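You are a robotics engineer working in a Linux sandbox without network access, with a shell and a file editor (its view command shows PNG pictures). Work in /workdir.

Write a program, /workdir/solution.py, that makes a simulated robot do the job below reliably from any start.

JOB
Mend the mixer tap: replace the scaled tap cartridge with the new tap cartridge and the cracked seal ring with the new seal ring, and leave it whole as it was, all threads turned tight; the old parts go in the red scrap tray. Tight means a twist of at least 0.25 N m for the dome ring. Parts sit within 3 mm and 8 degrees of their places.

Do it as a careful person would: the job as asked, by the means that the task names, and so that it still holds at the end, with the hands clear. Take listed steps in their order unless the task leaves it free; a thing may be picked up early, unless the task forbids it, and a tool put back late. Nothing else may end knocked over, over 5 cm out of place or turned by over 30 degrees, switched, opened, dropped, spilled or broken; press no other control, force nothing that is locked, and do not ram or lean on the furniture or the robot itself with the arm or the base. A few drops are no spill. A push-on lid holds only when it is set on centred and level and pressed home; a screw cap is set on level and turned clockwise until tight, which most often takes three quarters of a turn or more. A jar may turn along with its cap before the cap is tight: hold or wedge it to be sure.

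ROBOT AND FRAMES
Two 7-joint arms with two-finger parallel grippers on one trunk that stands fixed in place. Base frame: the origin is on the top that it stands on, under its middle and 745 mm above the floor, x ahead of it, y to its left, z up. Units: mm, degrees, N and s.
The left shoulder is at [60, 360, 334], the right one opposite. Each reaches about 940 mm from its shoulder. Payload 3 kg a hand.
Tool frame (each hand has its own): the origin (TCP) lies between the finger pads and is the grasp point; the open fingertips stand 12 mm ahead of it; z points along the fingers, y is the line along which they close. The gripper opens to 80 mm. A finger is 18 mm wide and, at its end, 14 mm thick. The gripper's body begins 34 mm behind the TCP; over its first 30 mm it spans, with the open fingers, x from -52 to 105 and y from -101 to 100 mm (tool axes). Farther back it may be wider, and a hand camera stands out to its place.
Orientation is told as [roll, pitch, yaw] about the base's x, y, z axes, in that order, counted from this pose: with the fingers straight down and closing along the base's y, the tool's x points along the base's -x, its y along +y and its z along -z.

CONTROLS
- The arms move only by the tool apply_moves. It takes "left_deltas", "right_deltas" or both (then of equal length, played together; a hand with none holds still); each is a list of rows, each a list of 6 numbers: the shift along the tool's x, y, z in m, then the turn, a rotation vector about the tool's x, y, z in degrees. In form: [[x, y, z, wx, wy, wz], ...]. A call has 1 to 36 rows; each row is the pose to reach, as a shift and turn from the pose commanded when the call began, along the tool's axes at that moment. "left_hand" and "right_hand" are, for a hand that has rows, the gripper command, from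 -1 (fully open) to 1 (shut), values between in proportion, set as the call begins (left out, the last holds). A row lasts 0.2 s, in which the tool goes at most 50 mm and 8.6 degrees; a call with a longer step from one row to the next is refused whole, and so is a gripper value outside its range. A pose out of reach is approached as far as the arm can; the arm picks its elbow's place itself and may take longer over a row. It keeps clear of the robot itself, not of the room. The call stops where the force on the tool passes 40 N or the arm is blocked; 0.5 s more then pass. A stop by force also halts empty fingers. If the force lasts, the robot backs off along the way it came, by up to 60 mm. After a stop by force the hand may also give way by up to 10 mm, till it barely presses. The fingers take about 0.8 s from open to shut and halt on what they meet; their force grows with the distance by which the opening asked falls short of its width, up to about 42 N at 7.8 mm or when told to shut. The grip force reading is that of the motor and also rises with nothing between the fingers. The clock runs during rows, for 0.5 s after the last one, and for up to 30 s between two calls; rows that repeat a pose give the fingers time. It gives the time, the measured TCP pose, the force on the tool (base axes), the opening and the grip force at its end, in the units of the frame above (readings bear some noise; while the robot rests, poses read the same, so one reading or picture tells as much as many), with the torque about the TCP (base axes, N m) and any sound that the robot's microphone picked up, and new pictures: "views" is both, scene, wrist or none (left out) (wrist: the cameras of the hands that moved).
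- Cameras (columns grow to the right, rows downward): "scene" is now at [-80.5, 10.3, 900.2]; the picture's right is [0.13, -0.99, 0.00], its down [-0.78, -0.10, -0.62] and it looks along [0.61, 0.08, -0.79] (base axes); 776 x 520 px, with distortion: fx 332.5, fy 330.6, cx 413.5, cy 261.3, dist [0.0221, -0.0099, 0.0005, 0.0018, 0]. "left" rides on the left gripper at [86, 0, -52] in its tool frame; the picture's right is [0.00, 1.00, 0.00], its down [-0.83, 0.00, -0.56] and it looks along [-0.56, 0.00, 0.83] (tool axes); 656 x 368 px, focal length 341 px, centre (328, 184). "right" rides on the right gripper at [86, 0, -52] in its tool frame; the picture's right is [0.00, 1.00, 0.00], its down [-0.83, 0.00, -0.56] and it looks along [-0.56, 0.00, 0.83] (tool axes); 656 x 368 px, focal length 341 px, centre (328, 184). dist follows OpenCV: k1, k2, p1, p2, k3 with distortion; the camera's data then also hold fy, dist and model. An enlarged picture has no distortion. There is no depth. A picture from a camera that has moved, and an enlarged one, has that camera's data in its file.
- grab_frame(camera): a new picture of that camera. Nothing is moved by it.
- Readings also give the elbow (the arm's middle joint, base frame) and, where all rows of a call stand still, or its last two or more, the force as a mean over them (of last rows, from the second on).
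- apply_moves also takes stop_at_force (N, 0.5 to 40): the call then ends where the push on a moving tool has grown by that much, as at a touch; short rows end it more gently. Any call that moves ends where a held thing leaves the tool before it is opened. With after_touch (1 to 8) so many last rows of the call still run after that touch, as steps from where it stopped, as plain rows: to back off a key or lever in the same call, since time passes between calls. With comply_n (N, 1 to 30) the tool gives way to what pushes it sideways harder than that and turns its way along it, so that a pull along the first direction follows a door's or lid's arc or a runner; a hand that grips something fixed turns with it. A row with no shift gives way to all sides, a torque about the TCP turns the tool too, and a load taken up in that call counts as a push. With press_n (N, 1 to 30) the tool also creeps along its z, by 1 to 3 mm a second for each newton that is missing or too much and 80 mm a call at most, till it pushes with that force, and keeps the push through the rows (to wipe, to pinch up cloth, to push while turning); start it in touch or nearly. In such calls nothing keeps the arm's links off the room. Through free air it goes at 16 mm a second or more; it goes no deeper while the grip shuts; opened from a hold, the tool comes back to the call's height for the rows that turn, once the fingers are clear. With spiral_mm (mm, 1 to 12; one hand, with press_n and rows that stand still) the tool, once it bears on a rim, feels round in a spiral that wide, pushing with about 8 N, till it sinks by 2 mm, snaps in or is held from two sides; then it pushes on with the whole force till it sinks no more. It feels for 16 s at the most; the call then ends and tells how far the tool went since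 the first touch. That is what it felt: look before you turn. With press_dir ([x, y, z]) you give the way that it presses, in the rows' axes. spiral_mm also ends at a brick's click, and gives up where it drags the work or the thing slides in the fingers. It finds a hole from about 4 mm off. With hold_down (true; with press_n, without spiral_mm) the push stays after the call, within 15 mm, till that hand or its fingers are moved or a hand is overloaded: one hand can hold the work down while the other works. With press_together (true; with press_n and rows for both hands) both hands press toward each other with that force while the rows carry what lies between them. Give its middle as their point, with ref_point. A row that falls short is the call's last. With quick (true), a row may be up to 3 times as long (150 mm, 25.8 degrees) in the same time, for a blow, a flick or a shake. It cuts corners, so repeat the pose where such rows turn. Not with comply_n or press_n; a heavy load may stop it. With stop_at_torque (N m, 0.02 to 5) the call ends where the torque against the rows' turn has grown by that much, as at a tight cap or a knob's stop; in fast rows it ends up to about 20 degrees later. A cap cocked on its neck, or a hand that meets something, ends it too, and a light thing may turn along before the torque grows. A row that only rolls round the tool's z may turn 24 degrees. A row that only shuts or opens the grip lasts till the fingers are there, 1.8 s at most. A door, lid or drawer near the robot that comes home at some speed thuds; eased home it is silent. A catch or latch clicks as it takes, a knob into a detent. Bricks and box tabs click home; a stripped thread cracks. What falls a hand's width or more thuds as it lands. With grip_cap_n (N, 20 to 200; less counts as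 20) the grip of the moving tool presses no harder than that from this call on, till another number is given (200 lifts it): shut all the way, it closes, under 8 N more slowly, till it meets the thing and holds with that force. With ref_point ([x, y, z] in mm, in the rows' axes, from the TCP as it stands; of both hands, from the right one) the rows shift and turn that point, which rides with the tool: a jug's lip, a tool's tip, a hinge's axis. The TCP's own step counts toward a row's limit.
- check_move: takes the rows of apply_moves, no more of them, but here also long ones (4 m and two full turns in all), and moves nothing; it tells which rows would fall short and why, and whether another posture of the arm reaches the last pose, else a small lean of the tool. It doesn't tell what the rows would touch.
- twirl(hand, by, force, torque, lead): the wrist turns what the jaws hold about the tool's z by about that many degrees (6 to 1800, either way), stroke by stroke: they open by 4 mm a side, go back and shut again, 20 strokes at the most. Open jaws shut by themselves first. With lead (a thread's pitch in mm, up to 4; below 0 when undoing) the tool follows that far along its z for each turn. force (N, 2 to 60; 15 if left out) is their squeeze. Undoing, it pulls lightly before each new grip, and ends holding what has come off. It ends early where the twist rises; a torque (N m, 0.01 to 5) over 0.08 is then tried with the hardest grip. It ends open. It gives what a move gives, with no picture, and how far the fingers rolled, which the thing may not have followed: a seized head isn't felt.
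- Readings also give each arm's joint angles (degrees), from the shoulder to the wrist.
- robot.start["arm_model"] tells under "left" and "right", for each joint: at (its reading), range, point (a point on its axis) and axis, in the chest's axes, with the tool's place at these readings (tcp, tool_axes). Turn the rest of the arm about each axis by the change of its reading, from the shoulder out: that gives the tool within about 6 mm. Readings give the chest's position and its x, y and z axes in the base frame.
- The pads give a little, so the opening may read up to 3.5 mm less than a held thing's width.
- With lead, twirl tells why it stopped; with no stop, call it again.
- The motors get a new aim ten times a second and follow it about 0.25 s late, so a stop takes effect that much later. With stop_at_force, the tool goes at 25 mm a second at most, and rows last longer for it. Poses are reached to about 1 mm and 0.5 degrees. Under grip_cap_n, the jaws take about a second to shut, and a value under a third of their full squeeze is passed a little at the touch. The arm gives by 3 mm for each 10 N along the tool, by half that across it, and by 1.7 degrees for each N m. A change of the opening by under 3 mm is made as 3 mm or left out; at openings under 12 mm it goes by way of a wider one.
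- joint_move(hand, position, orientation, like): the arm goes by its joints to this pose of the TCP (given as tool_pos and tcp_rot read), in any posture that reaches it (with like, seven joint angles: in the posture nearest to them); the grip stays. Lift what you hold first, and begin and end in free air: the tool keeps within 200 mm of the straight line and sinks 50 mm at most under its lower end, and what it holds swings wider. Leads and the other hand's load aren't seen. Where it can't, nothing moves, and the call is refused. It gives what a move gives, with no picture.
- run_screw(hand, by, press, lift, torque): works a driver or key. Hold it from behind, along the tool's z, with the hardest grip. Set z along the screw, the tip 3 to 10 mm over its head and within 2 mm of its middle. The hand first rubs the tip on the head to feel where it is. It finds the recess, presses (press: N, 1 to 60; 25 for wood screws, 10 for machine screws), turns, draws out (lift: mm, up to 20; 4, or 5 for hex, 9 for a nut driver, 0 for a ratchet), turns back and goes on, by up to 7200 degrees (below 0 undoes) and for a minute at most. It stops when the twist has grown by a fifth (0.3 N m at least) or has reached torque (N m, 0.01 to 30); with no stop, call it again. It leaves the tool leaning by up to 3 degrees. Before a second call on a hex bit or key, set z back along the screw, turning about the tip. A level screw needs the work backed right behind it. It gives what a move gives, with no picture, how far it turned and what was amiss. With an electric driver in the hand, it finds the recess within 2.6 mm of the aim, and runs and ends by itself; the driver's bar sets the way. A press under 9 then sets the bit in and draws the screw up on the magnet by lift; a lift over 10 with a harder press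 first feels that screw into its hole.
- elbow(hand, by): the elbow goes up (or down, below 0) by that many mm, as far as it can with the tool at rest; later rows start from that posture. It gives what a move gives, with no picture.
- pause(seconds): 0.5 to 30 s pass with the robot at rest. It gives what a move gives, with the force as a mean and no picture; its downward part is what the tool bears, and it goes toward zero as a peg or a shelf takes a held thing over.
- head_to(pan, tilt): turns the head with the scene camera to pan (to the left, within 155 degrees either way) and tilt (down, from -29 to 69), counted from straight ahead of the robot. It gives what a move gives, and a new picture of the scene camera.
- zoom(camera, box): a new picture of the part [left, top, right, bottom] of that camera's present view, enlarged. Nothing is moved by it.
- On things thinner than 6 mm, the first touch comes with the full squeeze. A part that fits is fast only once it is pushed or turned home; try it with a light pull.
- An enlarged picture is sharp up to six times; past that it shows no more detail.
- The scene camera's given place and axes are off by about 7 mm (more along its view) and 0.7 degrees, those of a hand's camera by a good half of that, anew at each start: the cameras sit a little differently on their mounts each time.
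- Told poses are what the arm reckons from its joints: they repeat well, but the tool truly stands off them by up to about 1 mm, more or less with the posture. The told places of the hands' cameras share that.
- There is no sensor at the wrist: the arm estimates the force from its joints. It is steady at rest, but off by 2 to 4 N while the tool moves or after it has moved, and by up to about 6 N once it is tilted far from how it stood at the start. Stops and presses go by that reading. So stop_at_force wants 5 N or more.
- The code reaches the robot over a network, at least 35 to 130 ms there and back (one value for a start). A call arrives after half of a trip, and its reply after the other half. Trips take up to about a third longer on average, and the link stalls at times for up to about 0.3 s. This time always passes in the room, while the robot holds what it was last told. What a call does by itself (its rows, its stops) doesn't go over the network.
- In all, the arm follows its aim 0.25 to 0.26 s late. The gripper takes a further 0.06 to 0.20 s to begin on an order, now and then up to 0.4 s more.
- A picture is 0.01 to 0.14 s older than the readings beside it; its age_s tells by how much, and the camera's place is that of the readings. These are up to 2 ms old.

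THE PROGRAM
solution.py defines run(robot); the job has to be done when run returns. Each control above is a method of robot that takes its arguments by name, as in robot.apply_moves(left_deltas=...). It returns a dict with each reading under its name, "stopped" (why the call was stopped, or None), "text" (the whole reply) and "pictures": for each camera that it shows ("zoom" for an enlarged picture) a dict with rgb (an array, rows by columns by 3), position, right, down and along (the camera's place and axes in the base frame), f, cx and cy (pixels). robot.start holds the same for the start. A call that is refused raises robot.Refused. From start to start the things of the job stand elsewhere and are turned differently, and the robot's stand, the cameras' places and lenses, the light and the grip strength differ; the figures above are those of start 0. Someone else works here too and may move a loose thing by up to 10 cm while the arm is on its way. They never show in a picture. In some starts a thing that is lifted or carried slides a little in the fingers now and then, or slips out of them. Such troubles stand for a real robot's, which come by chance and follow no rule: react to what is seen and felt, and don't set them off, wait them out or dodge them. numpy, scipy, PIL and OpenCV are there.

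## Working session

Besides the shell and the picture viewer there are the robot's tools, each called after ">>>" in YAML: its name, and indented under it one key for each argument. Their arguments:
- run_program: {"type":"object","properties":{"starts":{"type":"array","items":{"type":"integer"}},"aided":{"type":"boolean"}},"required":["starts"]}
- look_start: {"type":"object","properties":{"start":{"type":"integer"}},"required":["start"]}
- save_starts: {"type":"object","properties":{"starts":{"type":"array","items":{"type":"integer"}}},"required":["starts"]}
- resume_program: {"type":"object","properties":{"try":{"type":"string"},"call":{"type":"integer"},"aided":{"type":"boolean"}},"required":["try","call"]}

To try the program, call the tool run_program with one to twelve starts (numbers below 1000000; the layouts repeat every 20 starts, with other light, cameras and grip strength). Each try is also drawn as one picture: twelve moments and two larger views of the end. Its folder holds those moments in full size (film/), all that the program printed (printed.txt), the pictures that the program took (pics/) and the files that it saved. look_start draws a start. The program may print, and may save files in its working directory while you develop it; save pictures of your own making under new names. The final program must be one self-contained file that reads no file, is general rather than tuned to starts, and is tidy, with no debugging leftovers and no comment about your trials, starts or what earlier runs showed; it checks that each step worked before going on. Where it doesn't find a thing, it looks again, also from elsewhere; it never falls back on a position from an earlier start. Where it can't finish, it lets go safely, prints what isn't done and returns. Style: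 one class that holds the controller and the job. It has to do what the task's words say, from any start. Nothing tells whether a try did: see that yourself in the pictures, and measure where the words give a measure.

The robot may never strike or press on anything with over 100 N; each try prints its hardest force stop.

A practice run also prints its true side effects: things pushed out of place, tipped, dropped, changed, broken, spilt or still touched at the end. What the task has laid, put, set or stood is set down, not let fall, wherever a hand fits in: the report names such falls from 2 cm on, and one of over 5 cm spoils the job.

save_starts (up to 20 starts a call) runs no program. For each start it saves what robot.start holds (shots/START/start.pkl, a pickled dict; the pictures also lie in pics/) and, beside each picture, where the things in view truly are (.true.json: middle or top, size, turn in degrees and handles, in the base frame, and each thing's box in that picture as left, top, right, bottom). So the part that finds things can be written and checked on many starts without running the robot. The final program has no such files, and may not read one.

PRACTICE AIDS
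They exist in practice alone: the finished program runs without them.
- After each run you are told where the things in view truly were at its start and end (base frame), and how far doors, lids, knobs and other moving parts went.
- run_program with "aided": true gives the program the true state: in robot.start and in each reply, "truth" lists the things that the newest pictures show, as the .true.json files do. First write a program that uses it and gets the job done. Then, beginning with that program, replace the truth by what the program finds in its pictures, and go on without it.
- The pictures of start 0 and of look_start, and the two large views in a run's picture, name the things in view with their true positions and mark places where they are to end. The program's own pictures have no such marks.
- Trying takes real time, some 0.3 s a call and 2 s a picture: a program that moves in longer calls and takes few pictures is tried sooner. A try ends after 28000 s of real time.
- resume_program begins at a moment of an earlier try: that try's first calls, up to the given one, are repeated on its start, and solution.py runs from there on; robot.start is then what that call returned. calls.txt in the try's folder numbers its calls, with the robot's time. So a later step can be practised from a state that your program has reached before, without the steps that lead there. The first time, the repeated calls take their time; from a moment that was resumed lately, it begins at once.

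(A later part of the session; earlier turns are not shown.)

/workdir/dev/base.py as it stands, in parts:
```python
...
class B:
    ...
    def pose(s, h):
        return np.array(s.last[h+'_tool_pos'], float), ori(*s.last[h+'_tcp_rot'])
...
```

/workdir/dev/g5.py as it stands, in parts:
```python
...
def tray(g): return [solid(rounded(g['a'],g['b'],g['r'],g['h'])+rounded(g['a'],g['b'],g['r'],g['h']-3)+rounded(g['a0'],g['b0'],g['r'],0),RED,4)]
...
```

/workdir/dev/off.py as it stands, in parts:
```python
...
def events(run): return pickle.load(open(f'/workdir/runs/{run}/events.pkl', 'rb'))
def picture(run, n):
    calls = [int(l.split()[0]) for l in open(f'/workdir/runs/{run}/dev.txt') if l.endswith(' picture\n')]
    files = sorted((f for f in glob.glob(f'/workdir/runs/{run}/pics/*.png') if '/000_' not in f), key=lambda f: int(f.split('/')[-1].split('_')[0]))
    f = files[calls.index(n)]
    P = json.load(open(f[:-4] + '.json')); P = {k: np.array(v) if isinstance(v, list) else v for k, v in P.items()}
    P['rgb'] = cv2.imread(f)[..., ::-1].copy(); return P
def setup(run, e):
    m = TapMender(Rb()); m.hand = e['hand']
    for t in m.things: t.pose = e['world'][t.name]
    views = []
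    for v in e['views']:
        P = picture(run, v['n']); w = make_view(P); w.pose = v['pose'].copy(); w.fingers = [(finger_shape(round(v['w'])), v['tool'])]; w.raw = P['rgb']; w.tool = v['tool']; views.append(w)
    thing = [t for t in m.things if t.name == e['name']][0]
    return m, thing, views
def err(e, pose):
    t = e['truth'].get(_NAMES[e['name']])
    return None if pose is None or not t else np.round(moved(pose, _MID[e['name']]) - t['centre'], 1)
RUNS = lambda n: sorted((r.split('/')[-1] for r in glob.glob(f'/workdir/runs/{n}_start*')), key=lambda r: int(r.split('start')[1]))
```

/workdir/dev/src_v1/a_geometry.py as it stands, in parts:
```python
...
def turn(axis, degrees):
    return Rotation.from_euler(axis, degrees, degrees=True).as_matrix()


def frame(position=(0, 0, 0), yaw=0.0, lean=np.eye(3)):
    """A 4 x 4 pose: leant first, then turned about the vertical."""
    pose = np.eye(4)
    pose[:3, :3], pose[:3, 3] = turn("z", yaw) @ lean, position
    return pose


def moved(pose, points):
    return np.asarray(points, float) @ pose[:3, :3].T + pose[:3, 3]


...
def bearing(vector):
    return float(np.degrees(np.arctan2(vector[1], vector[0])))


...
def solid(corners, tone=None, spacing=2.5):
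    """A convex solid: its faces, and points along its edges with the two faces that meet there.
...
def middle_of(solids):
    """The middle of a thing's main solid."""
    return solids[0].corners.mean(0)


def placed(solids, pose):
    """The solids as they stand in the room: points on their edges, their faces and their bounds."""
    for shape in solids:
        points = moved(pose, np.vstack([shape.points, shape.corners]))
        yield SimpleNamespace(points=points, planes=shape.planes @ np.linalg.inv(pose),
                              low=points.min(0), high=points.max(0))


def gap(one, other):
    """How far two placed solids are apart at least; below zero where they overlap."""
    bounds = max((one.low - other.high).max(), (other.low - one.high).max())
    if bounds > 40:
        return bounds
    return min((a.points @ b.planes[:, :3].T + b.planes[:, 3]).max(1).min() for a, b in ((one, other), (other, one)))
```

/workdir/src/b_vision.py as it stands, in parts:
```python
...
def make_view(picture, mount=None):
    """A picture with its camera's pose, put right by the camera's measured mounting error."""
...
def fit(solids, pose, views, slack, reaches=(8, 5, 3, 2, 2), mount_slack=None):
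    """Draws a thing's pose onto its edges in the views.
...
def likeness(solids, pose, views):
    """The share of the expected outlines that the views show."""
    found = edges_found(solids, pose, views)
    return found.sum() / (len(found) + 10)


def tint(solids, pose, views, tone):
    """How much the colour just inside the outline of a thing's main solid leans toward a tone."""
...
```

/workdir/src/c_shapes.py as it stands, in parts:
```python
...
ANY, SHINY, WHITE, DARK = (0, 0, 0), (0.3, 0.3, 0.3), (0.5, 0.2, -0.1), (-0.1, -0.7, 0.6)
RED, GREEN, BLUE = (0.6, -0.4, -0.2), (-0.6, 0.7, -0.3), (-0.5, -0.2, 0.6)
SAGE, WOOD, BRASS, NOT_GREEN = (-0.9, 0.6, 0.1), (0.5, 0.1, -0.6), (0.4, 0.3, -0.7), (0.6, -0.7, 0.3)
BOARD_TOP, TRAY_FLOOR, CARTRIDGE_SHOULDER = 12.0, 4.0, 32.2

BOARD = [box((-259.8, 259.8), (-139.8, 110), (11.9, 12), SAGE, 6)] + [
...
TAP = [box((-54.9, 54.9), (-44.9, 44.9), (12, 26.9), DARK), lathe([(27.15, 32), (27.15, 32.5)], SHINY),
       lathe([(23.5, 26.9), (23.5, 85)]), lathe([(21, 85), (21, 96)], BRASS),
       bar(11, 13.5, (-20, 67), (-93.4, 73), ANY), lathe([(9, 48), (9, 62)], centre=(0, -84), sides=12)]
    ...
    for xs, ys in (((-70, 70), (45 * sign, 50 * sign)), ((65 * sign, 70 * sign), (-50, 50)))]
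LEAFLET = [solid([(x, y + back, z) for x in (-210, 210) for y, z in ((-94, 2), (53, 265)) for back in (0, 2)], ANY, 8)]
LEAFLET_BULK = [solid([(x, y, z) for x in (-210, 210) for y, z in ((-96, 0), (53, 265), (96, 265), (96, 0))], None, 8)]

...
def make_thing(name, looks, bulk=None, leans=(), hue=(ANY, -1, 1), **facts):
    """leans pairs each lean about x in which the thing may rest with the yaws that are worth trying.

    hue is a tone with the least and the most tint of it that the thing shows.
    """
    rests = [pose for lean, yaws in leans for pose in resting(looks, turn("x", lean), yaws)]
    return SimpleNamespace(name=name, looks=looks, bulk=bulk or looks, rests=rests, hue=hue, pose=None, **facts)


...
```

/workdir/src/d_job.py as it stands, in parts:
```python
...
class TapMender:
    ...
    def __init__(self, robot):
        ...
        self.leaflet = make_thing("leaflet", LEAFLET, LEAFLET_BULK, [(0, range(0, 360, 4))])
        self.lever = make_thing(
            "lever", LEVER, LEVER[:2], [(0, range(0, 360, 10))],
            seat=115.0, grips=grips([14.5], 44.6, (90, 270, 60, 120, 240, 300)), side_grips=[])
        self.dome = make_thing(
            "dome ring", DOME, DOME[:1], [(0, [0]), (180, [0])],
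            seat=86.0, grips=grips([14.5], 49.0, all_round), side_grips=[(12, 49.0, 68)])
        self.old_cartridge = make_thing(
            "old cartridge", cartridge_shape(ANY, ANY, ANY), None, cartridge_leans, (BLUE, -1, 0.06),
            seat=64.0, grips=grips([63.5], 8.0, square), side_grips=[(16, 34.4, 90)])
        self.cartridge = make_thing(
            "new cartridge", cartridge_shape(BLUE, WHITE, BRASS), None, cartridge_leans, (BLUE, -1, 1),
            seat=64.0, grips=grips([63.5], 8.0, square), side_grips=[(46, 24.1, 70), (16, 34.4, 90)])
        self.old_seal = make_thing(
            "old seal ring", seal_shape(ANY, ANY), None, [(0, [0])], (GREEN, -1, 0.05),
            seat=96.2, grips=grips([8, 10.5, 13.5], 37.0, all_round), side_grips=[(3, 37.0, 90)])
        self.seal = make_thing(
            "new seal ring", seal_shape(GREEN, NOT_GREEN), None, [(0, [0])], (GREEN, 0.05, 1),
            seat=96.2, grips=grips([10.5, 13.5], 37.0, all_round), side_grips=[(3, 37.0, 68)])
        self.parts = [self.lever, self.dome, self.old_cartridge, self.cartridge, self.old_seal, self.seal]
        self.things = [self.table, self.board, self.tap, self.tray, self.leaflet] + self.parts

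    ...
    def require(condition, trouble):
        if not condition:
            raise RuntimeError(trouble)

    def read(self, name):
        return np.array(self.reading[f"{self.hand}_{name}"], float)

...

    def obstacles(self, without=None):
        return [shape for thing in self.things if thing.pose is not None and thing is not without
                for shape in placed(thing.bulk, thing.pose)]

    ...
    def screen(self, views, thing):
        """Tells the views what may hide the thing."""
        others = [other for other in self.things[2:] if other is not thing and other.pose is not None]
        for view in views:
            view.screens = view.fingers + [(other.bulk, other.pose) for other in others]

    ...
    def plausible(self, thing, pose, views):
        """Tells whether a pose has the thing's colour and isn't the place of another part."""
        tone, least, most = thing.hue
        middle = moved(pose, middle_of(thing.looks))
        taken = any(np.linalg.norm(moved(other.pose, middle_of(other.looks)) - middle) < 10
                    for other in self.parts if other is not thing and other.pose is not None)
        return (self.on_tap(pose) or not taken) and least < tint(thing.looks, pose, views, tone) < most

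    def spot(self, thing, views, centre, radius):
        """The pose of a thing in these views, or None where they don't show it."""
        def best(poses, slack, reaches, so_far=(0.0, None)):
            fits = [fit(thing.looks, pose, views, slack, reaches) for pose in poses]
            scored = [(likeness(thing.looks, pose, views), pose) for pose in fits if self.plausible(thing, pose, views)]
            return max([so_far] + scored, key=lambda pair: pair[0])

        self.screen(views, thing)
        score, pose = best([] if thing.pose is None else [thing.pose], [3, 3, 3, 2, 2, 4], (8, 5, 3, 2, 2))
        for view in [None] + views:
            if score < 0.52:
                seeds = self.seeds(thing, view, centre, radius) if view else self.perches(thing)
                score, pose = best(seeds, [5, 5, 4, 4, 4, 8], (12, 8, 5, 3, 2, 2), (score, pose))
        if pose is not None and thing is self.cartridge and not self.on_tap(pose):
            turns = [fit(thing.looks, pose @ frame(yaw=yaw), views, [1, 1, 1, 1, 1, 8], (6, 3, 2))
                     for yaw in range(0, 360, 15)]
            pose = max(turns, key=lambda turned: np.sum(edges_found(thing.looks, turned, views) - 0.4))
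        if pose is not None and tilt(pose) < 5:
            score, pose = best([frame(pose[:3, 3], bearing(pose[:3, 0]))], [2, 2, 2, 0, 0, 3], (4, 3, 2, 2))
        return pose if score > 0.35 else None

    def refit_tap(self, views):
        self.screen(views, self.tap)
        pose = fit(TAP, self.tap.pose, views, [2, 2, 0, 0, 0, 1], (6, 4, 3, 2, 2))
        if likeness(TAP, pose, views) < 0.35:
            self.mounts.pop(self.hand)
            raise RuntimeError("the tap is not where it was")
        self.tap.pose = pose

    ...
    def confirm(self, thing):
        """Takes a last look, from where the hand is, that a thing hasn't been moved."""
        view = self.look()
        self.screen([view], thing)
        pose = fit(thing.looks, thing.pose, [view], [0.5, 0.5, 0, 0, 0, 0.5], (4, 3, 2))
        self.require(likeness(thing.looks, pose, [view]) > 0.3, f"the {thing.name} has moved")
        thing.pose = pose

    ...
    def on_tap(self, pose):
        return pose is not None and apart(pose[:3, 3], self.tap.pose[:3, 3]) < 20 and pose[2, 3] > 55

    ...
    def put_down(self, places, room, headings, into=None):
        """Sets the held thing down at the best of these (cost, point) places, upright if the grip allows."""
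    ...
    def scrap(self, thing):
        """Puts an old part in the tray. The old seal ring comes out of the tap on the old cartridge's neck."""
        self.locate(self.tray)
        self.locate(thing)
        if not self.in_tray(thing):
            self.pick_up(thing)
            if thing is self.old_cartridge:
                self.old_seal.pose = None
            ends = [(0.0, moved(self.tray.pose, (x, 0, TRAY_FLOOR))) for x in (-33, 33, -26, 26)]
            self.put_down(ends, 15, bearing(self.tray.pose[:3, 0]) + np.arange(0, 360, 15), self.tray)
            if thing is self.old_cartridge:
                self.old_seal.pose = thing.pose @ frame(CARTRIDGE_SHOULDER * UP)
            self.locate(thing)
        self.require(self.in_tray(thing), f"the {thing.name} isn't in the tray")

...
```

View /workdir/v.png

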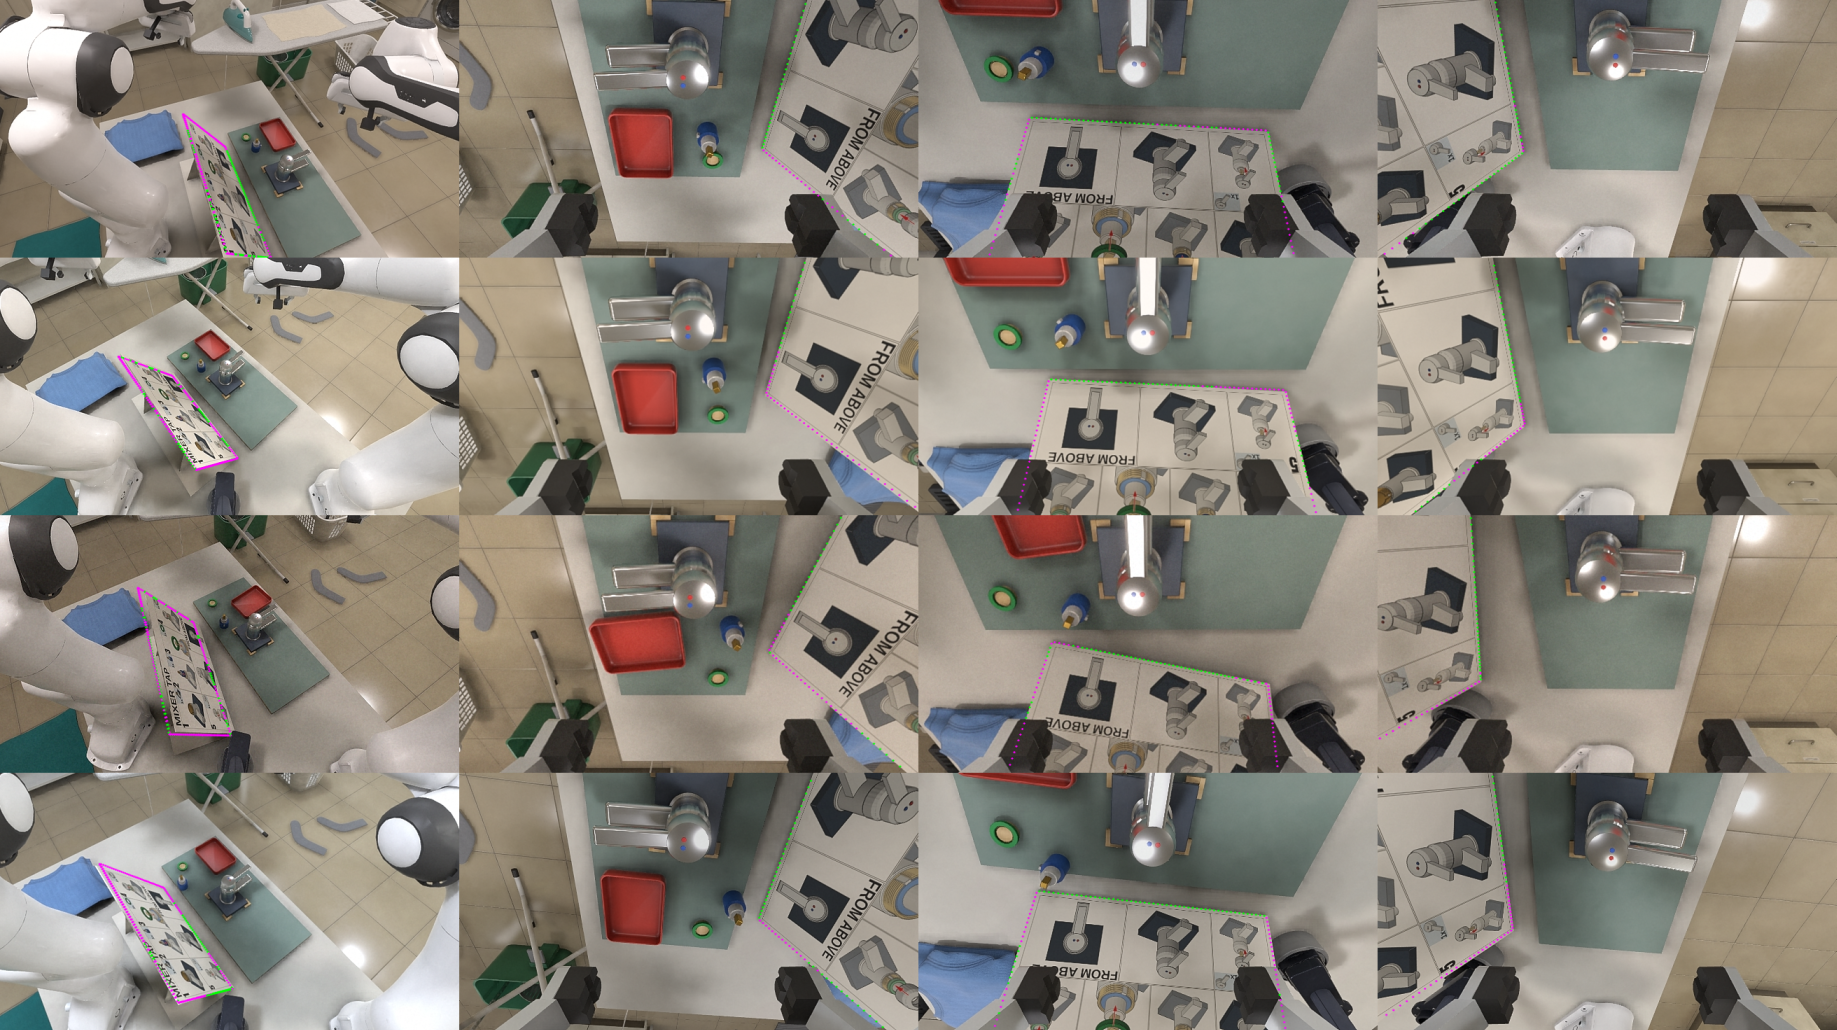

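```bash
cd /workdir && python3 - <<'E'
import re
def sub(f, a, b):
    s=open(f).read(); assert s.count(a)==1, (f, a, s.count(a)); open(f,'w').write(s.replace(a,b))
c='src/c_shapes.py'; d='src/d_job.py'; a='src/a_geometry.py'
sub(c, """LEAFLET = [solid([(x, y + back, z) for x in (-210, 210) for y, z in ((-94, 2), (53, 265)) for back in (0, 2)], ANY, 8)]
""", """LEAFLET = [panel([(x, up) for x in (-210, 210) for up in (0, 301)], 0, ANY, 12),
           panel([(x, up) for x in (85, 165) for up in (51, 116)], 0.6, INK, 3),
           panel([(-80, 37), (-4, 15), (25, 52), (25, 62), (-9, 75), (-45, 86), (-58, 80)], 0.6, INK, 3)]
""")
sub(c, """BOARD_TOP, TRAY_FLOOR, CARTRIDGE_SHOULDER = 12.0, 4.0, 32.2
""", """INK = (-0.3, -0.3, -0.3)
BOARD_TOP, TRAY_FLOOR, CARTRIDGE_SHOULDER = 12.0, 4.0, 32.2


def panel(corners, proud, tone, spacing):
    \"\"\"A patch on the leaflet's sloping sheet; its corners are given along the sheet and up from its lower edge.\"\"\"
    sheet = frame((0, -94, 2), 0, turn("x", 60.8))
    return solid(moved(sheet, [(x, up, z) for x, up in corners for z in (proud - 0.5, proud)]), tone, spacing)

""")
sub(a, "points = moved(pose, np.vstack([shape.points, shape.corners]))", "points = moved(pose, np.vstack([shape.points, shape.corners, shape.corners.mean(0)]))")
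sub(a, "points on their edges, their faces and their bounds", "sample points, their faces and their bounds")
sub(d, """    def obstacles(self, without=None):
        return [shape for thing in self.things if thing.pose is not None and thing is not without
""", """    def obstacles(self, *without):
        return [shape for thing in self.things if thing.pose is not None and thing not in without
""")
sub(d, """        \"\"\"Tells whether a pose has the thing's colour and isn't the place of another part.\"\"\"
        tone, least, most = thing.hue
        middle = moved(pose, middle_of(thing.looks))
        taken = any(np.linalg.norm(moved(other.pose, middle_of(other.looks)) - middle) < 10
                    for other in self.parts if other is not thing and other.pose is not None)
        return (self.on_tap(pose) or not taken) and least < tint(thing.looks, pose, views, tone) < most
""", """        \"\"\"Tells whether a pose has the thing's colour and doesn't lie within something else.\"\"\"
        tone, least, most = thing.hue
        nested = [self.old_cartridge, self.old_seal]
        main, others = next(placed(thing.bulk, pose)), self.obstacles(*(nested if thing in nested else [thing]))
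        free = self.on_tap(pose) or all(gap(main, shape) > -7 for shape in others)
        return free and least < tint(thing.looks, pose, views, tone) < most
""")
sub(d, "(BLUE, -1, 0.06)", "(BLUE, -1, 0.04)")
sub(d, "(GREEN, -1, 0.05)", "(GREEN, -1, 0.015)")
sub(d, "(GREEN, 0.05, 1)", "(GREEN, 0.015, 1)")
sub(d, """            ends = [(0.0, moved(self.tray.pose, (x, 0, TRAY_FLOOR))) for x in (-33, 33, -26, 26)]
            self.put_down(ends, 15,""", """            ends = [(25.0 * (39 - abs(x)), moved(self.tray.pose, (x, 0, TRAY_FLOOR))) for x in (-39, 39, -33, 33, -25, 25)]
            self.put_down(ends, 7,""")
E
cd dev && cat > d8.py <<'E'
from off import *
for run in RUNS('029'):
    e=[e for e in events(run) if e['name']=='leaflet'][0]
    m,t,views=setup(run,e); t.pose=None
    P=picture(run,2); sv=make_view(P); sv.fingers=[]
    fit(m.board.looks, m.board.pose, [sv], np.zeros(6), (10, 6, 4, 3, 2), [4, 4, 6, 0.5, 0.5, 0.5])
    t0=time.time(); p=m.spot(t,[sv]+views[:4],m.tap.pose[:3,3],450)
    print(run, err(e,p), None if p is None else (round(bearing(p[:3,0])-e['truth']['mixer tap leaflet']['yaw'],1), [round(likeness(t.looks,p,[v]),2) for v in [sv]+views[:4]]), round(time.time()-t0,1))
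E
python3 d8.py
```

```text
029_start0 [-0.6 -2.7  1.3] (0.6, [np.float64(0.56), np.float64(0.0), np.float64(0.76), np.float64(0.71), np.float64(0.55)]) 3.1
029_start1 [ 2.7 -0.8  2.1] (0.9, [np.float64(0.62), np.float64(0.0), np.float64(0.73), np.float64(0.72), np.float64(0.52)]) 3.2
029_start2 [1.3 0.3 0.8] (0.3, [np.float64(0.52), np.float64(0.0), np.float64(0.72), np.float64(0.7), np.float64(0.53)]) 4.4
029_start3 [ 1.6 -1.6  2. ] (0.5, [np.float64(0.73), np.float64(0.0), np.float64(0.81), np.float64(0.69), np.float64(0.63)]) 3.8
029_start4 [ 1.9 -1.2  3.3] (-0.2, [np.float64(0.79), np.float64(0.0), np.float64(0.71), np.float64(0.7), np.float64(0.54)]) 4.0
029_start5 [ 2.4 -1.5  2.6] (0.8, [np.float64(0.82), np.float64(0.0), np.float64(0.79), np.float64(0.67), np.float64(0.47)]) 3.1
029_start6 [ 2.7 -0.1  0.5] (0.1, [np.float64(0.59), np.float64(0.0), np.float64(0.77), np.float64(0.73), np.float64(0.53)]) 4.4
029_start7 [ 1.3 -3.5  1.9] (1.2, [np.float64(0.71), np.float64(0.0), np.float64(0.73), np.float64(0.73), np.float64(0.48)]) 3.5
029_start8 [ 2.5 -4.5  4.3] (1.5, [np.float64(0.56), np.float64(0.0), np.float64(0.69), np.float64(0.64), np.float64(0.19)]) 4.2
029_start9 [ 1.9 -1.   0.6] (1.2, [np.float64(0.57), np.float64(0.0), np.float64(0.75), np.float64(0.72), np.float64(0.53)]) 4.6
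029_start10 [ 1.1 -1.6  2.7] (0.3, [np.float64(0.74), np.float64(0.0), np.float64(0.77), np.float64(0.71), np.float64(0.32)]) 3.4
029_start11 [ 3.1 -0.2  0.8] (0.4, [np.float64(0.6), np.float64(0.0), np.float64(0.77), np.float64(0.69), np.float64(0.54)]) 3.5
```

```bash
cd /workdir/dev && cat > d9.py <<'E'
from off import *
import collections
rng=np.random.default_rng(0); A=collections.defaultdict(list); B=collections.defaultdict(list)
for run in RUNS('029'):
    seen=set()
    for e in events(run):
        if e['kind']!='confirm' or (e['name'] in seen): continue
        seen.add(e['name'])
        m,t,views=setup(run,e); m.screen(views,t)
        p=fit(t.looks,e['pose'],views,[1,1,1,0,0,1],(4,3,2)); A[t.name].append(round(float(likeness(t.looks,p,views)),2))
        b=[]
        for k in range(8):
            a=rng.uniform(0,6.3); r=rng.uniform(6,30); q=frame((r*np.cos(a),r*np.sin(a),0))@p
            q=fit(t.looks,q,views,[.5,.5,0,0,0,.5],(4,3,2)); b.append(float(likeness(t.looks,q,views)))
        B[t.name].append(round(max(b),2))
for k in A: print(k,sorted(A[k]),'\n   false',sorted(B[k]))
E
python3 d9.py
```

```text
lever [0.59, 0.61, 0.64, 0.66, 0.68, 0.68, 0.69, 0.7, 0.71, 0.71, 0.73, 0.74] 
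   false [0.12, 0.13, 0.14, 0.15, 0.15, 0.16, 0.16, 0.18, 0.18, 0.21, 0.22, 0.26]
dome ring [0.65, 0.67, 0.68, 0.68, 0.68, 0.69, 0.71, 0.71, 0.72, 0.75] 
   false [0.14, 0.15, 0.19, 0.2, 0.21, 0.22, 0.23, 0.23, 0.25, 0.25]
old cartridge [0.36, 0.37, 0.39, 0.44, 0.44, 0.45, 0.45, 0.51, 0.52, 0.55, 0.56, 0.6] 
   false [0.21, 0.22, 0.22, 0.23, 0.24, 0.24, 0.26, 0.27, 0.27, 0.28, 0.3, 0.3]
scrap tray [0.77, 0.78, 0.78, 0.78, 0.78, 0.78, 0.79, 0.79, 0.79] 
   false [0.02, 0.27, 0.28, 0.29, 0.31, 0.35, 0.36, 0.37, 0.4]
old seal ring [0.51, 0.52, 0.54, 0.54, 0.55, 0.57, 0.58, 0.59, 0.59] 
   false [0.13, 0.15, 0.17, 0.19, 0.2, 0.21, 0.23, 0.27, 0.27]
```

```bash
cd /workdir && cat > dev/ed.py <<'E'
def sub(f, a, b):
    s=open(f).read(); assert s.count(a)==1, (f, a, s.count(a)); open(f,'w').write(s.replace(a,b))
A='/workdir/src/a_geometry.py'; B='/workdir/src/b_vision.py'; C='/workdir/src/c_shapes.py'; D='/workdir/src/d_job.py'; W='/workdir/dev/wrap.py'
E
cd dev && python3 - <<'E'
from ed import *
sub(D, """        return pose if score > 0.35 else None
""", """        thing.score = score
        return pose if score > 0.35 else None
""")
sub(D, """        self.require(likeness(thing.looks, pose, [view]) > 0.3, f"the {thing.name} has moved")
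""", """        there = self.on_tap(pose) or likeness(thing.looks, pose, [view]) > 0.55 * thing.score
        self.require(there, f"the {thing.name} has moved")
""")
sub(C, "hue=hue, pose=None, **facts)", "hue=hue,\n                           pose=None, score=0.0, **facts)")
sub(D, "if likeness(TAP, pose, views) < 0.35:", "if likeness(TAP, pose, views) < 0.28:")
E
cd .. && ./mk.sh
```

```text
(no output)
```

>>> run_program:
  starts: [2,7]
  aided: true

```text
start 2: the program ran to its end; ended at 499 s after 293 calls; force stops 0; side effects: none; picture: runs/030_start2/film.png
truly, at the start (base frame, mm): tap cartridge middle [508.0, 147.0, 46.0], turned 19.0 degrees; seal ring middle [541.0, 202.0, 23.0], turned 45.0 degrees; dome ring middle [431.0, 21.0, 98.0], turned 45.0 degrees; tap lever middle [454.0, -2.0, 131.0], turned 45.0 degrees; red scrap tray top [603.0, 90.0, 16.0], turned 45.0 degrees; tap body middle [450.0, 2.0, 54.0], turned 45.0 degrees; mixer tap board middle [442.0, 11.0, 11.0], turned 45.0 degrees; scrap tray middle [603.0, 90.0, 25.0], turned 45.0 degrees; blue pyjama top middle [350.0, 582.0, 39.0], its own corners (two of the hem, then the upper outer ends) [[538.0, 566.0, 2.0], [334.0, 769.0, 2.0], [316.0, 647.0, 47.0], [410.0, 546.0, 47.0]], the middle of its top edge [420.0, 654.0, 47.0], 43% lying open
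truly, at the end (base frame, mm): tap cartridge middle [433.0, 21.0, 98.0], turned 44.0 degrees; seal ring middle [541.0, 202.0, 23.0], turned 45.0 degrees; dome ring middle [290.0, -7.0, 24.0], turned 105.0 degrees; tap lever middle [341.0, -123.0, 28.0], turned 15.0 degrees; scaled tap cartridge middle [576.0, 62.0, 50.0], turned 46.0 degrees; cracked seal ring middle [631.0, 118.0, 19.0], turned 151.0 degrees; red scrap tray top [603.0, 90.0, 16.0], turned 45.0 degrees; blue pyjama top middle [350.0, 582.0, 39.0], its own corners (two of the hem, then the upper outer ends) [[538.0, 566.0, 2.0], [334.0, 769.0, 2.0], [316.0, 647.0, 47.0], [410.0, 546.0, 47.0]], the middle of its top edge [420.0, 654.0, 47.0], 43% lying open
Trouble in fitting the new seal ring: the new seal ring isn't seated
Trouble in fitting the new seal ring: the new seal ring isn't seated
Trouble in fitting the new seal ring: the new seal ring doesn't come off
Trouble in fitting the new seal ring: the new seal ring isn't seated
Not done: fitting the new seal ring; screwing the dome ring tight; pressing the lever home

start 7: the program ran to its end; ended at 625 s after 390 calls; force stops 1, the hardest at 40 N; side effects: none; picture: runs/030_start7/film.png
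truly, at the start (base frame, mm): tap cartridge middle [590.0, 318.0, 18.0], turned -42.0 degrees; seal ring middle [541.0, 202.0, 23.0], turned 45.0 degrees; dome ring middle [431.0, 21.0, 98.0], turned 45.0 degrees; tap lever middle [454.0, -2.0, 131.0], turned 45.0 degrees; red scrap tray top [593.0, 69.0, 16.0], turned -134.0 degrees; mixer tap leaflet middle [240.0, 217.0, 133.0], turned 53.0 degrees; tap body middle [450.0, 2.0, 54.0], turned 45.0 degrees; scrap tray middle [593.0, 69.0, 25.0], turned -134.0 degrees; mixer tap board middle [442.0, 11.0, 11.0], turned 45.0 degrees; blue pyjama top middle [350.0, 582.0, 39.0], its own corners (two of the hem, then the upper outer ends) [[538.0, 566.0, 2.0], [334.0, 769.0, 2.0], [316.0, 647.0, 47.0], [410.0, 546.0, 47.0]], the middle of its top edge [420.0, 654.0, 47.0], 43% lying open
truly, at the end (base frame, mm): tap cartridge middle [433.0, 19.0, 98.0], turned 45.0 degrees; seal ring middle [431.0, 20.0, 99.0], turned 43.0 degrees; dome ring middle [432.0, 21.0, 98.0], turned -135.0 degrees; tap lever middle [454.0, -3.0, 131.0], turned 44.0 degrees; scaled tap cartridge middle [566.0, 40.0, 50.0], turned 47.0 degrees; cracked seal ring middle [619.0, 96.0, 19.0], turned 136.0 degrees; red scrap tray top [593.0, 69.0, 16.0], turned -134.0 degrees; blue pyjama top middle [350.0, 582.0, 39.0], its own corners (two of the hem, then the upper outer ends) [[538.0, 566.0, 2.0], [334.0, 769.0, 2.0], [316.0, 647.0, 47.0], [410.0, 546.0, 47.0]], the middle of its top edge [420.0, 654.0, 47.0], 43% lying open
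Trouble in fitting the new seal ring: the new seal ring isn't seated
Trouble in fitting the new seal ring: the new seal ring isn't seated
The tap is mended.
```

```bash
cd /workdir && grep -v '^    ' runs/030_start2/dev.txt | sed -n '/fit_cartridge/,$p' | cut -c1-200 | head -50; echo; grep -v '^    ' runs/030_start7/dev.txt | sed -n '/fit_cartridge/,$p' | cut -c1-200
```

```text
# fit_cartridge (call 142 t244.3)
  refit_tap [0.1s] p [430.4, 22.6, 0.0] yaw 45.1 tilt 0.0 | err [-0.7, 0.8, -0.0] true yaw 45.0 tilt 0 like 0.58
  spot [1.2s] new cartridge: p [507.0, 149.7, 12.4] yaw 19.6 tilt 0.0 | err [-0.5, 1.3, 0.4] true yaw 19.0 tilt 0 like [0.76, 0.78, 0.67] tint 0.09
# pick_up new cartridge (call 152 t259.3)
  choose [0.0s] [507.0, 149.7, 75.9, 109.6, 0.0, 0.0]
  confirm [0.0s] new cartridge p [506.9, 149.7, 12.4] yaw 19.6 tilt 0.0 | err [-0.6, 1.3, 0.4] true yaw 19.0 tilt 0 like 0.84
  check_grip [0.0s] new cartridge: in hand [-0.3, -0.0, 63.3] seen-diff [-0.4, -0.0, -0.2] rot [-0.1, -0.5, -0.0] like 0.81 p [429.7, 23.0, 107.6] yaw 44.9 tilt 0.2 | err [-0.4, 0.9, 0.6] true yaw 44.
  lower [0.3s] lack 0.4
  refit_tap [0.1s] p [430.6, 22.5, 0.0] yaw 45.2 tilt 0.0 | err [-0.4, 0.7, -0.0] true yaw 45.0 tilt 0 like 0.58
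  spot [0.1s] new cartridge: p [430.9, 23.0, 64.1] yaw 44.2 tilt 0.0 | err [-1.0, 0.9, 0.1] true yaw 44.0 tilt 0 like [0.75, 0.71] tint -0.04
# fit_seal (call 168 t288.8)
  spot [0.1s] new seal ring: p [540.1, 202.9, 20.6] yaw -0.1 tilt 0.0 | err [-0.9, 0.9, 0.6] true yaw 45.0 tilt 0 like [0.71, 0.62] tint 0.12
# pick_up new seal ring (call 172 t294.1)
  choose [0.0s] [540.1, 202.9, 31.1, 134.9, 0.0, 0.0]
  confirm [0.0s] new seal ring p [540.2, 202.8, 20.6] yaw -0.1 tilt 0.0 | err [-0.8, 0.8, 0.6] true yaw 45.0 tilt 0 like 0.67
  check_grip [0.0s] new seal ring: in hand [0.7, -0.0, 9.7] seen-diff [0.2, 0.0, 0.4] rot [-0.0, 0.2, 0.0] like 0.03 p [431.0, 22.4, 143.8] yaw 0.4 tilt 0.2 | err [-110.0, -178.6, 123.8] true yaw 45.0
  lower [0.3s] lack 3.0
  refit_tap [0.1s] p [430.4, 22.6, 0.0] yaw 45.2 tilt 0.0 | err [-0.7, 0.8, -0.0] true yaw 45.0 tilt 0 like 0.56
  spot [0.9s] new seal ring: None like 
  spot [1.3s] new seal ring: p [540.7, 202.8, 20.4] yaw 0.0 tilt 0.0 | err [-0.3, 1.8, 0.4] true yaw 45.0 tilt 0 like [0.48, 0.62, 0.58, 0.0] tint 0.11
  spot [0.1s] new seal ring: p [539.7, 202.7, 20.3] yaw -0.1 tilt 0.0 | err [-1.3, 1.7, 0.3] true yaw 45.0 tilt 0 like [0.66, 0.72] tint 0.12
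  !! fit_seal: the new seal ring isn't seated
# free_hand (call 203 t348.2)
# fit_seal (call 205 t351.5)
  spot [0.1s] new seal ring: p [539.8, 202.7, 20.5] yaw -0.1 tilt 0.0 | err [-1.2, 1.7, 0.5] true yaw 45.0 tilt 0 like [0.7, 0.63] tint 0.12
# pick_up new seal ring (call 209 t356.4)
  choose [0.0s] [539.8, 202.7, 31.0, 134.9, 0.0, 0.0]
  confirm [0.0s] new seal ring p [539.9, 202.5, 20.5] yaw -0.1 tilt 0.0 | err [-1.1, 1.5, 0.5] true yaw 45.0 tilt 0 like 0.69
  check_grip [0.0s] new seal ring: in hand [0.1, -0.0, 10.6] seen-diff [1.0, -0.0, 1.1] rot [0.0, -0.6, 0.0] like 0.06 p [431.2, 23.0, 144.7] yaw 0.3 tilt 0.3 | err [-109.8, -178.0, 124.7] true yaw 45
  lower [0.3s] lack 3.8
  refit_tap [0.1s] p [430.5, 22.5, 0.0] yaw 45.2 tilt 0.0 | err [-0.6, 0.7, -0.0] true yaw 45.0 tilt 0 like 0.55
  spot [1.0s] new seal ring: None like 
  spot [1.2s] new seal ring: p [540.8, 202.6, 20.3] yaw -0.1 tilt 0.0 | err [-0.2, 1.6, 0.3] true yaw 45.0 tilt 0 like [0.49, 0.63, 0.61, 0.0] tint 0.11
  spot [0.1s] new seal ring: p [540.1, 202.4, 20.5] yaw -0.0 tilt 0.0 | err [-0.9, 1.4, 0.5] true yaw 45.0 tilt 0 like [0.66, 0.73] tint 0.12
  !! fit_seal: the new seal ring isn't seated
# free_hand (call 240 t409.8)
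# fit_seal (call 242 t412.9)
  spot [0.1s] new seal ring: p [540.1, 202.5, 20.0] yaw -0.1 tilt 0.0 | err [-0.9, 1.5, 0.0] true yaw 45.0 tilt 0 like [0.72, 0.61] tint 0.12
# pick_up new seal ring (call 246 t417.3)
  choose [0.0s] [540.1, 202.5, 30.5, 134.9, 0.0, 0.0]
  confirm [0.0s] new seal ring p [540.1, 202.6, 20.0] yaw -0.1 tilt 0.0 | err [-0.9, 1.6, 0.0] true yaw 45.0 tilt 0 like 0.71
  !! pick_up: the new seal ring doesn't come off
  !! fit_seal: the new seal ring doesn't come off
# free_hand (call 252 t427.0)
# fit_seal (call 254 t431.2)
  spot [0.1s] new seal ring: p [540.6, 202.4, 20.3] yaw -0.1 tilt 0.0 | err [-0.4, 1.4, 0.3] true yaw 45.0 tilt 0 like [0.63, 0.7] tint 0.12
# pick_up new seal ring (call 259 t437.1)
  choose [0.0s] [540.6, 202.4, 30.8, 134.9, 0.0, 0.0]
  confirm [0.0s] new seal ring p [540.4, 202.5, 20.3] yaw -0.1 tilt 0.0 | err [-0.6, 1.5, 0.3] true yaw 45.0 tilt 0 like 0.72
  check_grip [0.0s] new seal ring: in hand [-0.5, -0.0, 10.6] seen-diff [0.9, 0.0, 1.2] rot [-0.0, -0.6, -0.0] like 0.05 p [431.0, 22.8, 143.5] yaw 0.3 tilt 0.1 | err [-110.0, -179.2, 123.5] true yaw 

# fit_cartridge (call 142 t228.8)
  refit_tap [0.1s] p [431.2, 20.5, 0.0] yaw 45.5 tilt 0.0 | err [0.2, -0.2, -0.0] true yaw 45.0 tilt 0 like 0.53
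  calibrate [1.4s] p [431.2, 20.5, 0.0] yaw 45.5 tilt 0.0 | err [0.2, -0.2, -0.0] true yaw 45.0 tilt 0 like 0.54 mount [-2.9, 3.2, -7.6]
  spot [1.0s] new cartridge: p [566.0, 293.2, 17.1] yaw 137.7 tilt 89.9 | err [-1.6, 0.8, -2.1] true yaw -42.0 tilt 90 like [0.66, 0.66, 0.65] tint 0.07
# pick_up new cartridge (call 169 t275.1)
  choose [0.0s] [597.0, 327.2, 17.2, -132.3, -0.0, -19.9]
  confirm [0.0s] new cartridge p [565.9, 293.6, 17.1] yaw 137.8 tilt 89.9 | err [-1.8, 1.3, -2.1] true yaw -42.0 tilt 90 like 0.64
# put_down (call 177 t287.2)
  choose [0.7s] [268.9, -24.2, 60.7, -90.0, 0.0, 58.0]
  spot [1.1s] new cartridge: p [269.8, -32.7, 12.0] yaw 35.1 tilt 0.0 | err [-0.3, 0.1, -0.0] true yaw 35.0 tilt 0 like [0.81, 0.86, 0.76] tint 0.08
# pick_up new cartridge (call 198 t315.2)
  choose [0.0s] [269.8, -32.7, 75.5, 125.1, 0.0, 0.0]
  confirm [0.0s] new cartridge p [269.7, -32.6, 12.0] yaw 35.1 tilt 0.0 | err [-0.4, 0.2, -0.0] true yaw 35.0 tilt 0 like 0.79
  check_grip [0.0s] new cartridge: in hand [-0.2, -0.0, 63.5] seen-diff [0.2, 0.1, 0.1] rot [-0.0, -0.7, -0.0] like 0.84 p [431.0, 20.8, 108.4] yaw 45.7 tilt 0.2 | err [-0.0, -0.2, 0.4] true yaw 46.0 
  lower [0.3s] lack -0.1
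  refit_tap [0.1s] p [431.3, 20.3, 0.0] yaw 45.5 tilt 0.0 | err [0.4, -0.4, -0.0] true yaw 45.0 tilt 0 like 0.59
  spot [0.1s] new cartridge: p [431.3, 19.7, 64.1] yaw 45.8 tilt 0.0 | err [0.3, -0.3, 0.1] true yaw 45.0 tilt 0 like [0.77, 0.75] tint -0.04
# fit_seal (call 215 t342.3)
  spot [0.1s] new seal ring: p [541.0, 201.3, 20.3] yaw -0.0 tilt 0.0 | err [-0.0, -0.7, 0.3] true yaw 45.0 tilt 0 like [0.64, 0.69] tint 0.13
# pick_up new seal ring (call 219 t348.0)
  choose [0.0s] [541.0, 201.3, 30.8, 150.0, 0.0, 0.0]
  confirm [0.0s] new seal ring p [540.9, 200.9, 20.3] yaw -0.0 tilt 0.0 | err [-0.1, -1.1, 0.3] true yaw 45.0 tilt 0 like 0.65
  check_grip [0.0s] new seal ring: in hand [-0.0, -0.0, 10.9] seen-diff [0.3, 0.0, 0.4] rot [0.0, -0.1, 0.0] like 0.09 p [430.2, 20.5, 144.4] yaw -14.8 tilt 0.2 | err [-110.8, -180.5, 124.4] true yaw 
  lower [0.3s] lack 3.9
  refit_tap [0.1s] p [431.1, 20.1, 0.0] yaw 45.4 tilt 0.0 | err [0.1, -0.6, -0.0] true yaw 45.0 tilt 0 like 0.54
  spot [1.0s] new seal ring: None like 
  spot [1.3s] new seal ring: p [540.4, 201.7, 19.7] yaw 0.1 tilt 0.0 | err [-0.6, 0.7, -0.3] true yaw 53.0 tilt 0 like [0.54, 0.63, 0.62, 0.0] tint 0.12
  spot [0.1s] new seal ring: p [541.0, 200.8, 20.4] yaw 0.1 tilt 0.0 | err [0.0, -0.2, 0.4] true yaw 53.0 tilt 0 like [0.7, 0.66] tint 0.13
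  !! fit_seal: the new seal ring isn't seated
# free_hand (call 250 t400.1)
# fit_seal (call 252 t402.9)
  spot [0.1s] new seal ring: p [541.1, 200.9, 20.1] yaw 0.1 tilt 0.0 | err [0.1, -0.1, 0.1] true yaw 53.0 tilt 0 like [0.7, 0.7] tint 0.13
# pick_up new seal ring (call 256 t406.9)
  choose [0.0s] [541.1, 200.9, 30.6, 150.1, 0.0, 0.0]
  confirm [0.0s] new seal ring p [541.0, 200.8, 20.1] yaw 0.1 tilt 0.0 | err [0.0, -0.2, 0.1] true yaw 53.0 tilt 0 like 0.68
  check_grip [0.0s] new seal ring: in hand [-0.2, -0.0, 10.5] seen-diff [0.5, -0.0, 0.7] rot [-0.0, -0.1, -0.0] like 0.06 p [431.8, 19.7, 144.6] yaw -14.3 tilt 0.1 | err [-110.2, -181.3, 124.6] true y
  lower [0.3s] lack 4.1
  refit_tap [0.1s] p [431.3, 20.1, 0.0] yaw 45.4 tilt 0.0 | err [0.3, -0.6, -0.0] true yaw 45.0 tilt 0 like 0.55
  spot [1.0s] new seal ring: None like 
  spot [1.4s] new seal ring: p [540.7, 200.8, 20.4] yaw 0.1 tilt 0.0 | err [-1.3, -0.2, 0.4] true yaw 57.0 tilt 0 like [0.56, 0.64, 0.59, 0.0] tint 0.12
  spot [0.1s] new seal ring: p [541.9, 200.5, 20.4] yaw 0.1 tilt 0.0 | err [-0.1, -0.5, 0.4] true yaw 57.0 tilt 0 like [0.68, 0.69] tint 0.13
  !! fit_seal: the new seal ring isn't seated
# free_hand (call 287 t457.9)
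# fit_seal (call 289 t460.8)
  spot [0.1s] new seal ring: p [541.7, 200.6, 20.4] yaw 0.1 tilt 0.0 | err [-0.3, -0.4, 0.4] true yaw 57.0 tilt 0 like [0.71, 0.68] tint 0.13
# pick_up new seal ring (call 293 t465.1)
  choose [0.0s] [541.7, 200.6, 30.9, 150.1, 0.0, 0.0]
  confirm [0.0s] new seal ring p [542.1, 200.4, 20.4] yaw 0.1 tilt 0.0 | err [0.1, -0.6, 0.4] true yaw 57.0 tilt 0 like 0.65
  check_grip [0.0s] new seal ring: in hand [0.1, -0.0, 10.1] seen-diff [0.3, 0.0, 1.1] rot [0.0, 0.4, 0.0] like 0.33 p [431.3, 18.8, 144.0] yaw -14.4 tilt 0.1 | err [0.3, -1.2, 2.0] true yaw 44.0 tilt
  lower [0.2s] lack 2.8
  refit_tap [0.1s] p [431.3, 20.4, 0.0] yaw 45.3 tilt 0.0 | err [0.2, -0.4, -0.0] true yaw 45.0 tilt 0 like 0.57
  spot [0.1s] new seal ring: p [430.9, 20.2, 96.2] yaw 0.1 tilt 0.0 | err [-0.1, -0.8, 0.2] true yaw 44.0 tilt 0 like [0.57, 0.62] tint 0.13
# fit_dome (call 312 t494.9)
  spot [0.1s] dome ring: p [459.9, 162.1, 11.8] yaw -75.1 tilt 0.0 | err [-0.1, -0.9, -0.2] true yaw 165.0 tilt 0 like [0.68, 0.65]
# pick_up dome ring (call 316 t499.9)
  choose [0.0s] [459.9, 162.1, 26.3, 134.9, 0.0, 0.0]
  confirm [0.0s] dome ring p [459.9, 162.0, 11.8] yaw -75.1 tilt 0.0 | err [-0.1, -1.0, -0.2] true yaw 165.0 tilt 0 like 0.67
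  check_grip [0.0s] dome ring: in hand [0.0, -0.0, 14.5] seen-diff [0.0, 0.1, -0.4] rot [0.1, 0.1, -0.0] like 0.51 p [431.7, 20.1, 143.6] yaw 0.5 tilt 0.1 | err [-0.3, 0.1, -0.4] true yaw -120.0 tilt 
  lower [0.2s] lack 4.4
# tighten (call 327 t521.1)
  choose [0.0s] [431.3, 20.5, 104.9, 225.9, -0.2, 0.1]
  confirm [0.0s] dome ring p [431.2, 20.3, 90.4] yaw 0.9 tilt 0.2 | err [0.2, -0.7, -0.6] true yaw -119.0 tilt 0 like 0.67
  refit_tap [0.0s] p [431.5, 20.2, 0.0] yaw 45.4 tilt 0.0 | err [0.5, -0.6, -0.0] true yaw 45.0 tilt 0 like 0.55
  spot [0.1s] dome ring: p [431.4, 20.3, 85.8] yaw 45.3 tilt 0.0 | err [0.4, -0.7, -0.2] true yaw -135.0 tilt 0 like [0.62, 0.67]
# fit_lever (call 364 t582.4)
  refit_tap [0.1s] p [431.5, 20.4, 0.0] yaw 45.6 tilt 0.0 | err [0.6, -0.3, -0.0] true yaw 45.0 tilt 0 like 0.58
  spot [0.1s] new cartridge: p [431.5, 19.7, 63.8] yaw 44.4 tilt 0.0 | err [0.5, -0.4, -0.2] true yaw 45.0 tilt 0 like [0.69, 0.74] tint 0.00
  spot [0.1s] lever: p [333.3, -93.2, 11.9] yaw 15.1 tilt 0.0 | err [-0.2, -0.7, -0.1] true yaw 15.0 tilt 0 like [0.67, 0.67]
# pick_up lever (call 372 t591.9)
  choose [0.0s] [333.3, -93.2, 26.4, 105.1, 0.0, 0.0]
  confirm [0.0s] lever p [333.2, -93.1, 11.9] yaw 15.0 tilt 0.0 | err [-0.4, -0.6, -0.1] true yaw 15.0 tilt 0 like 0.64
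  check_grip [0.0s] lever: in hand [-0.1, -0.0, 14.7] seen-diff [1.3, 0.0, 0.4] rot [0.1, 0.9, 0.2] like 0.62 p [431.8, 19.3, 144.4] yaw 44.0 tilt 0.1 | err [0.5, -0.2, 0.3] true yaw 43.0 tilt 0
  lower [0.2s] lack 1.1
  refit_tap [0.0s] p [431.7, 20.4, 0.0] yaw 45.6 tilt 0.0 | err [0.8, -0.3, -0.0] true yaw 45.0 tilt 0 like 0.60
  spot [0.1s] lever: p [431.7, 20.2, 115.3] yaw 44.0 tilt 0.0 | err [0.3, -0.2, 0.3] true yaw 44.0 tilt 0 like [0.7, 0.7]
```

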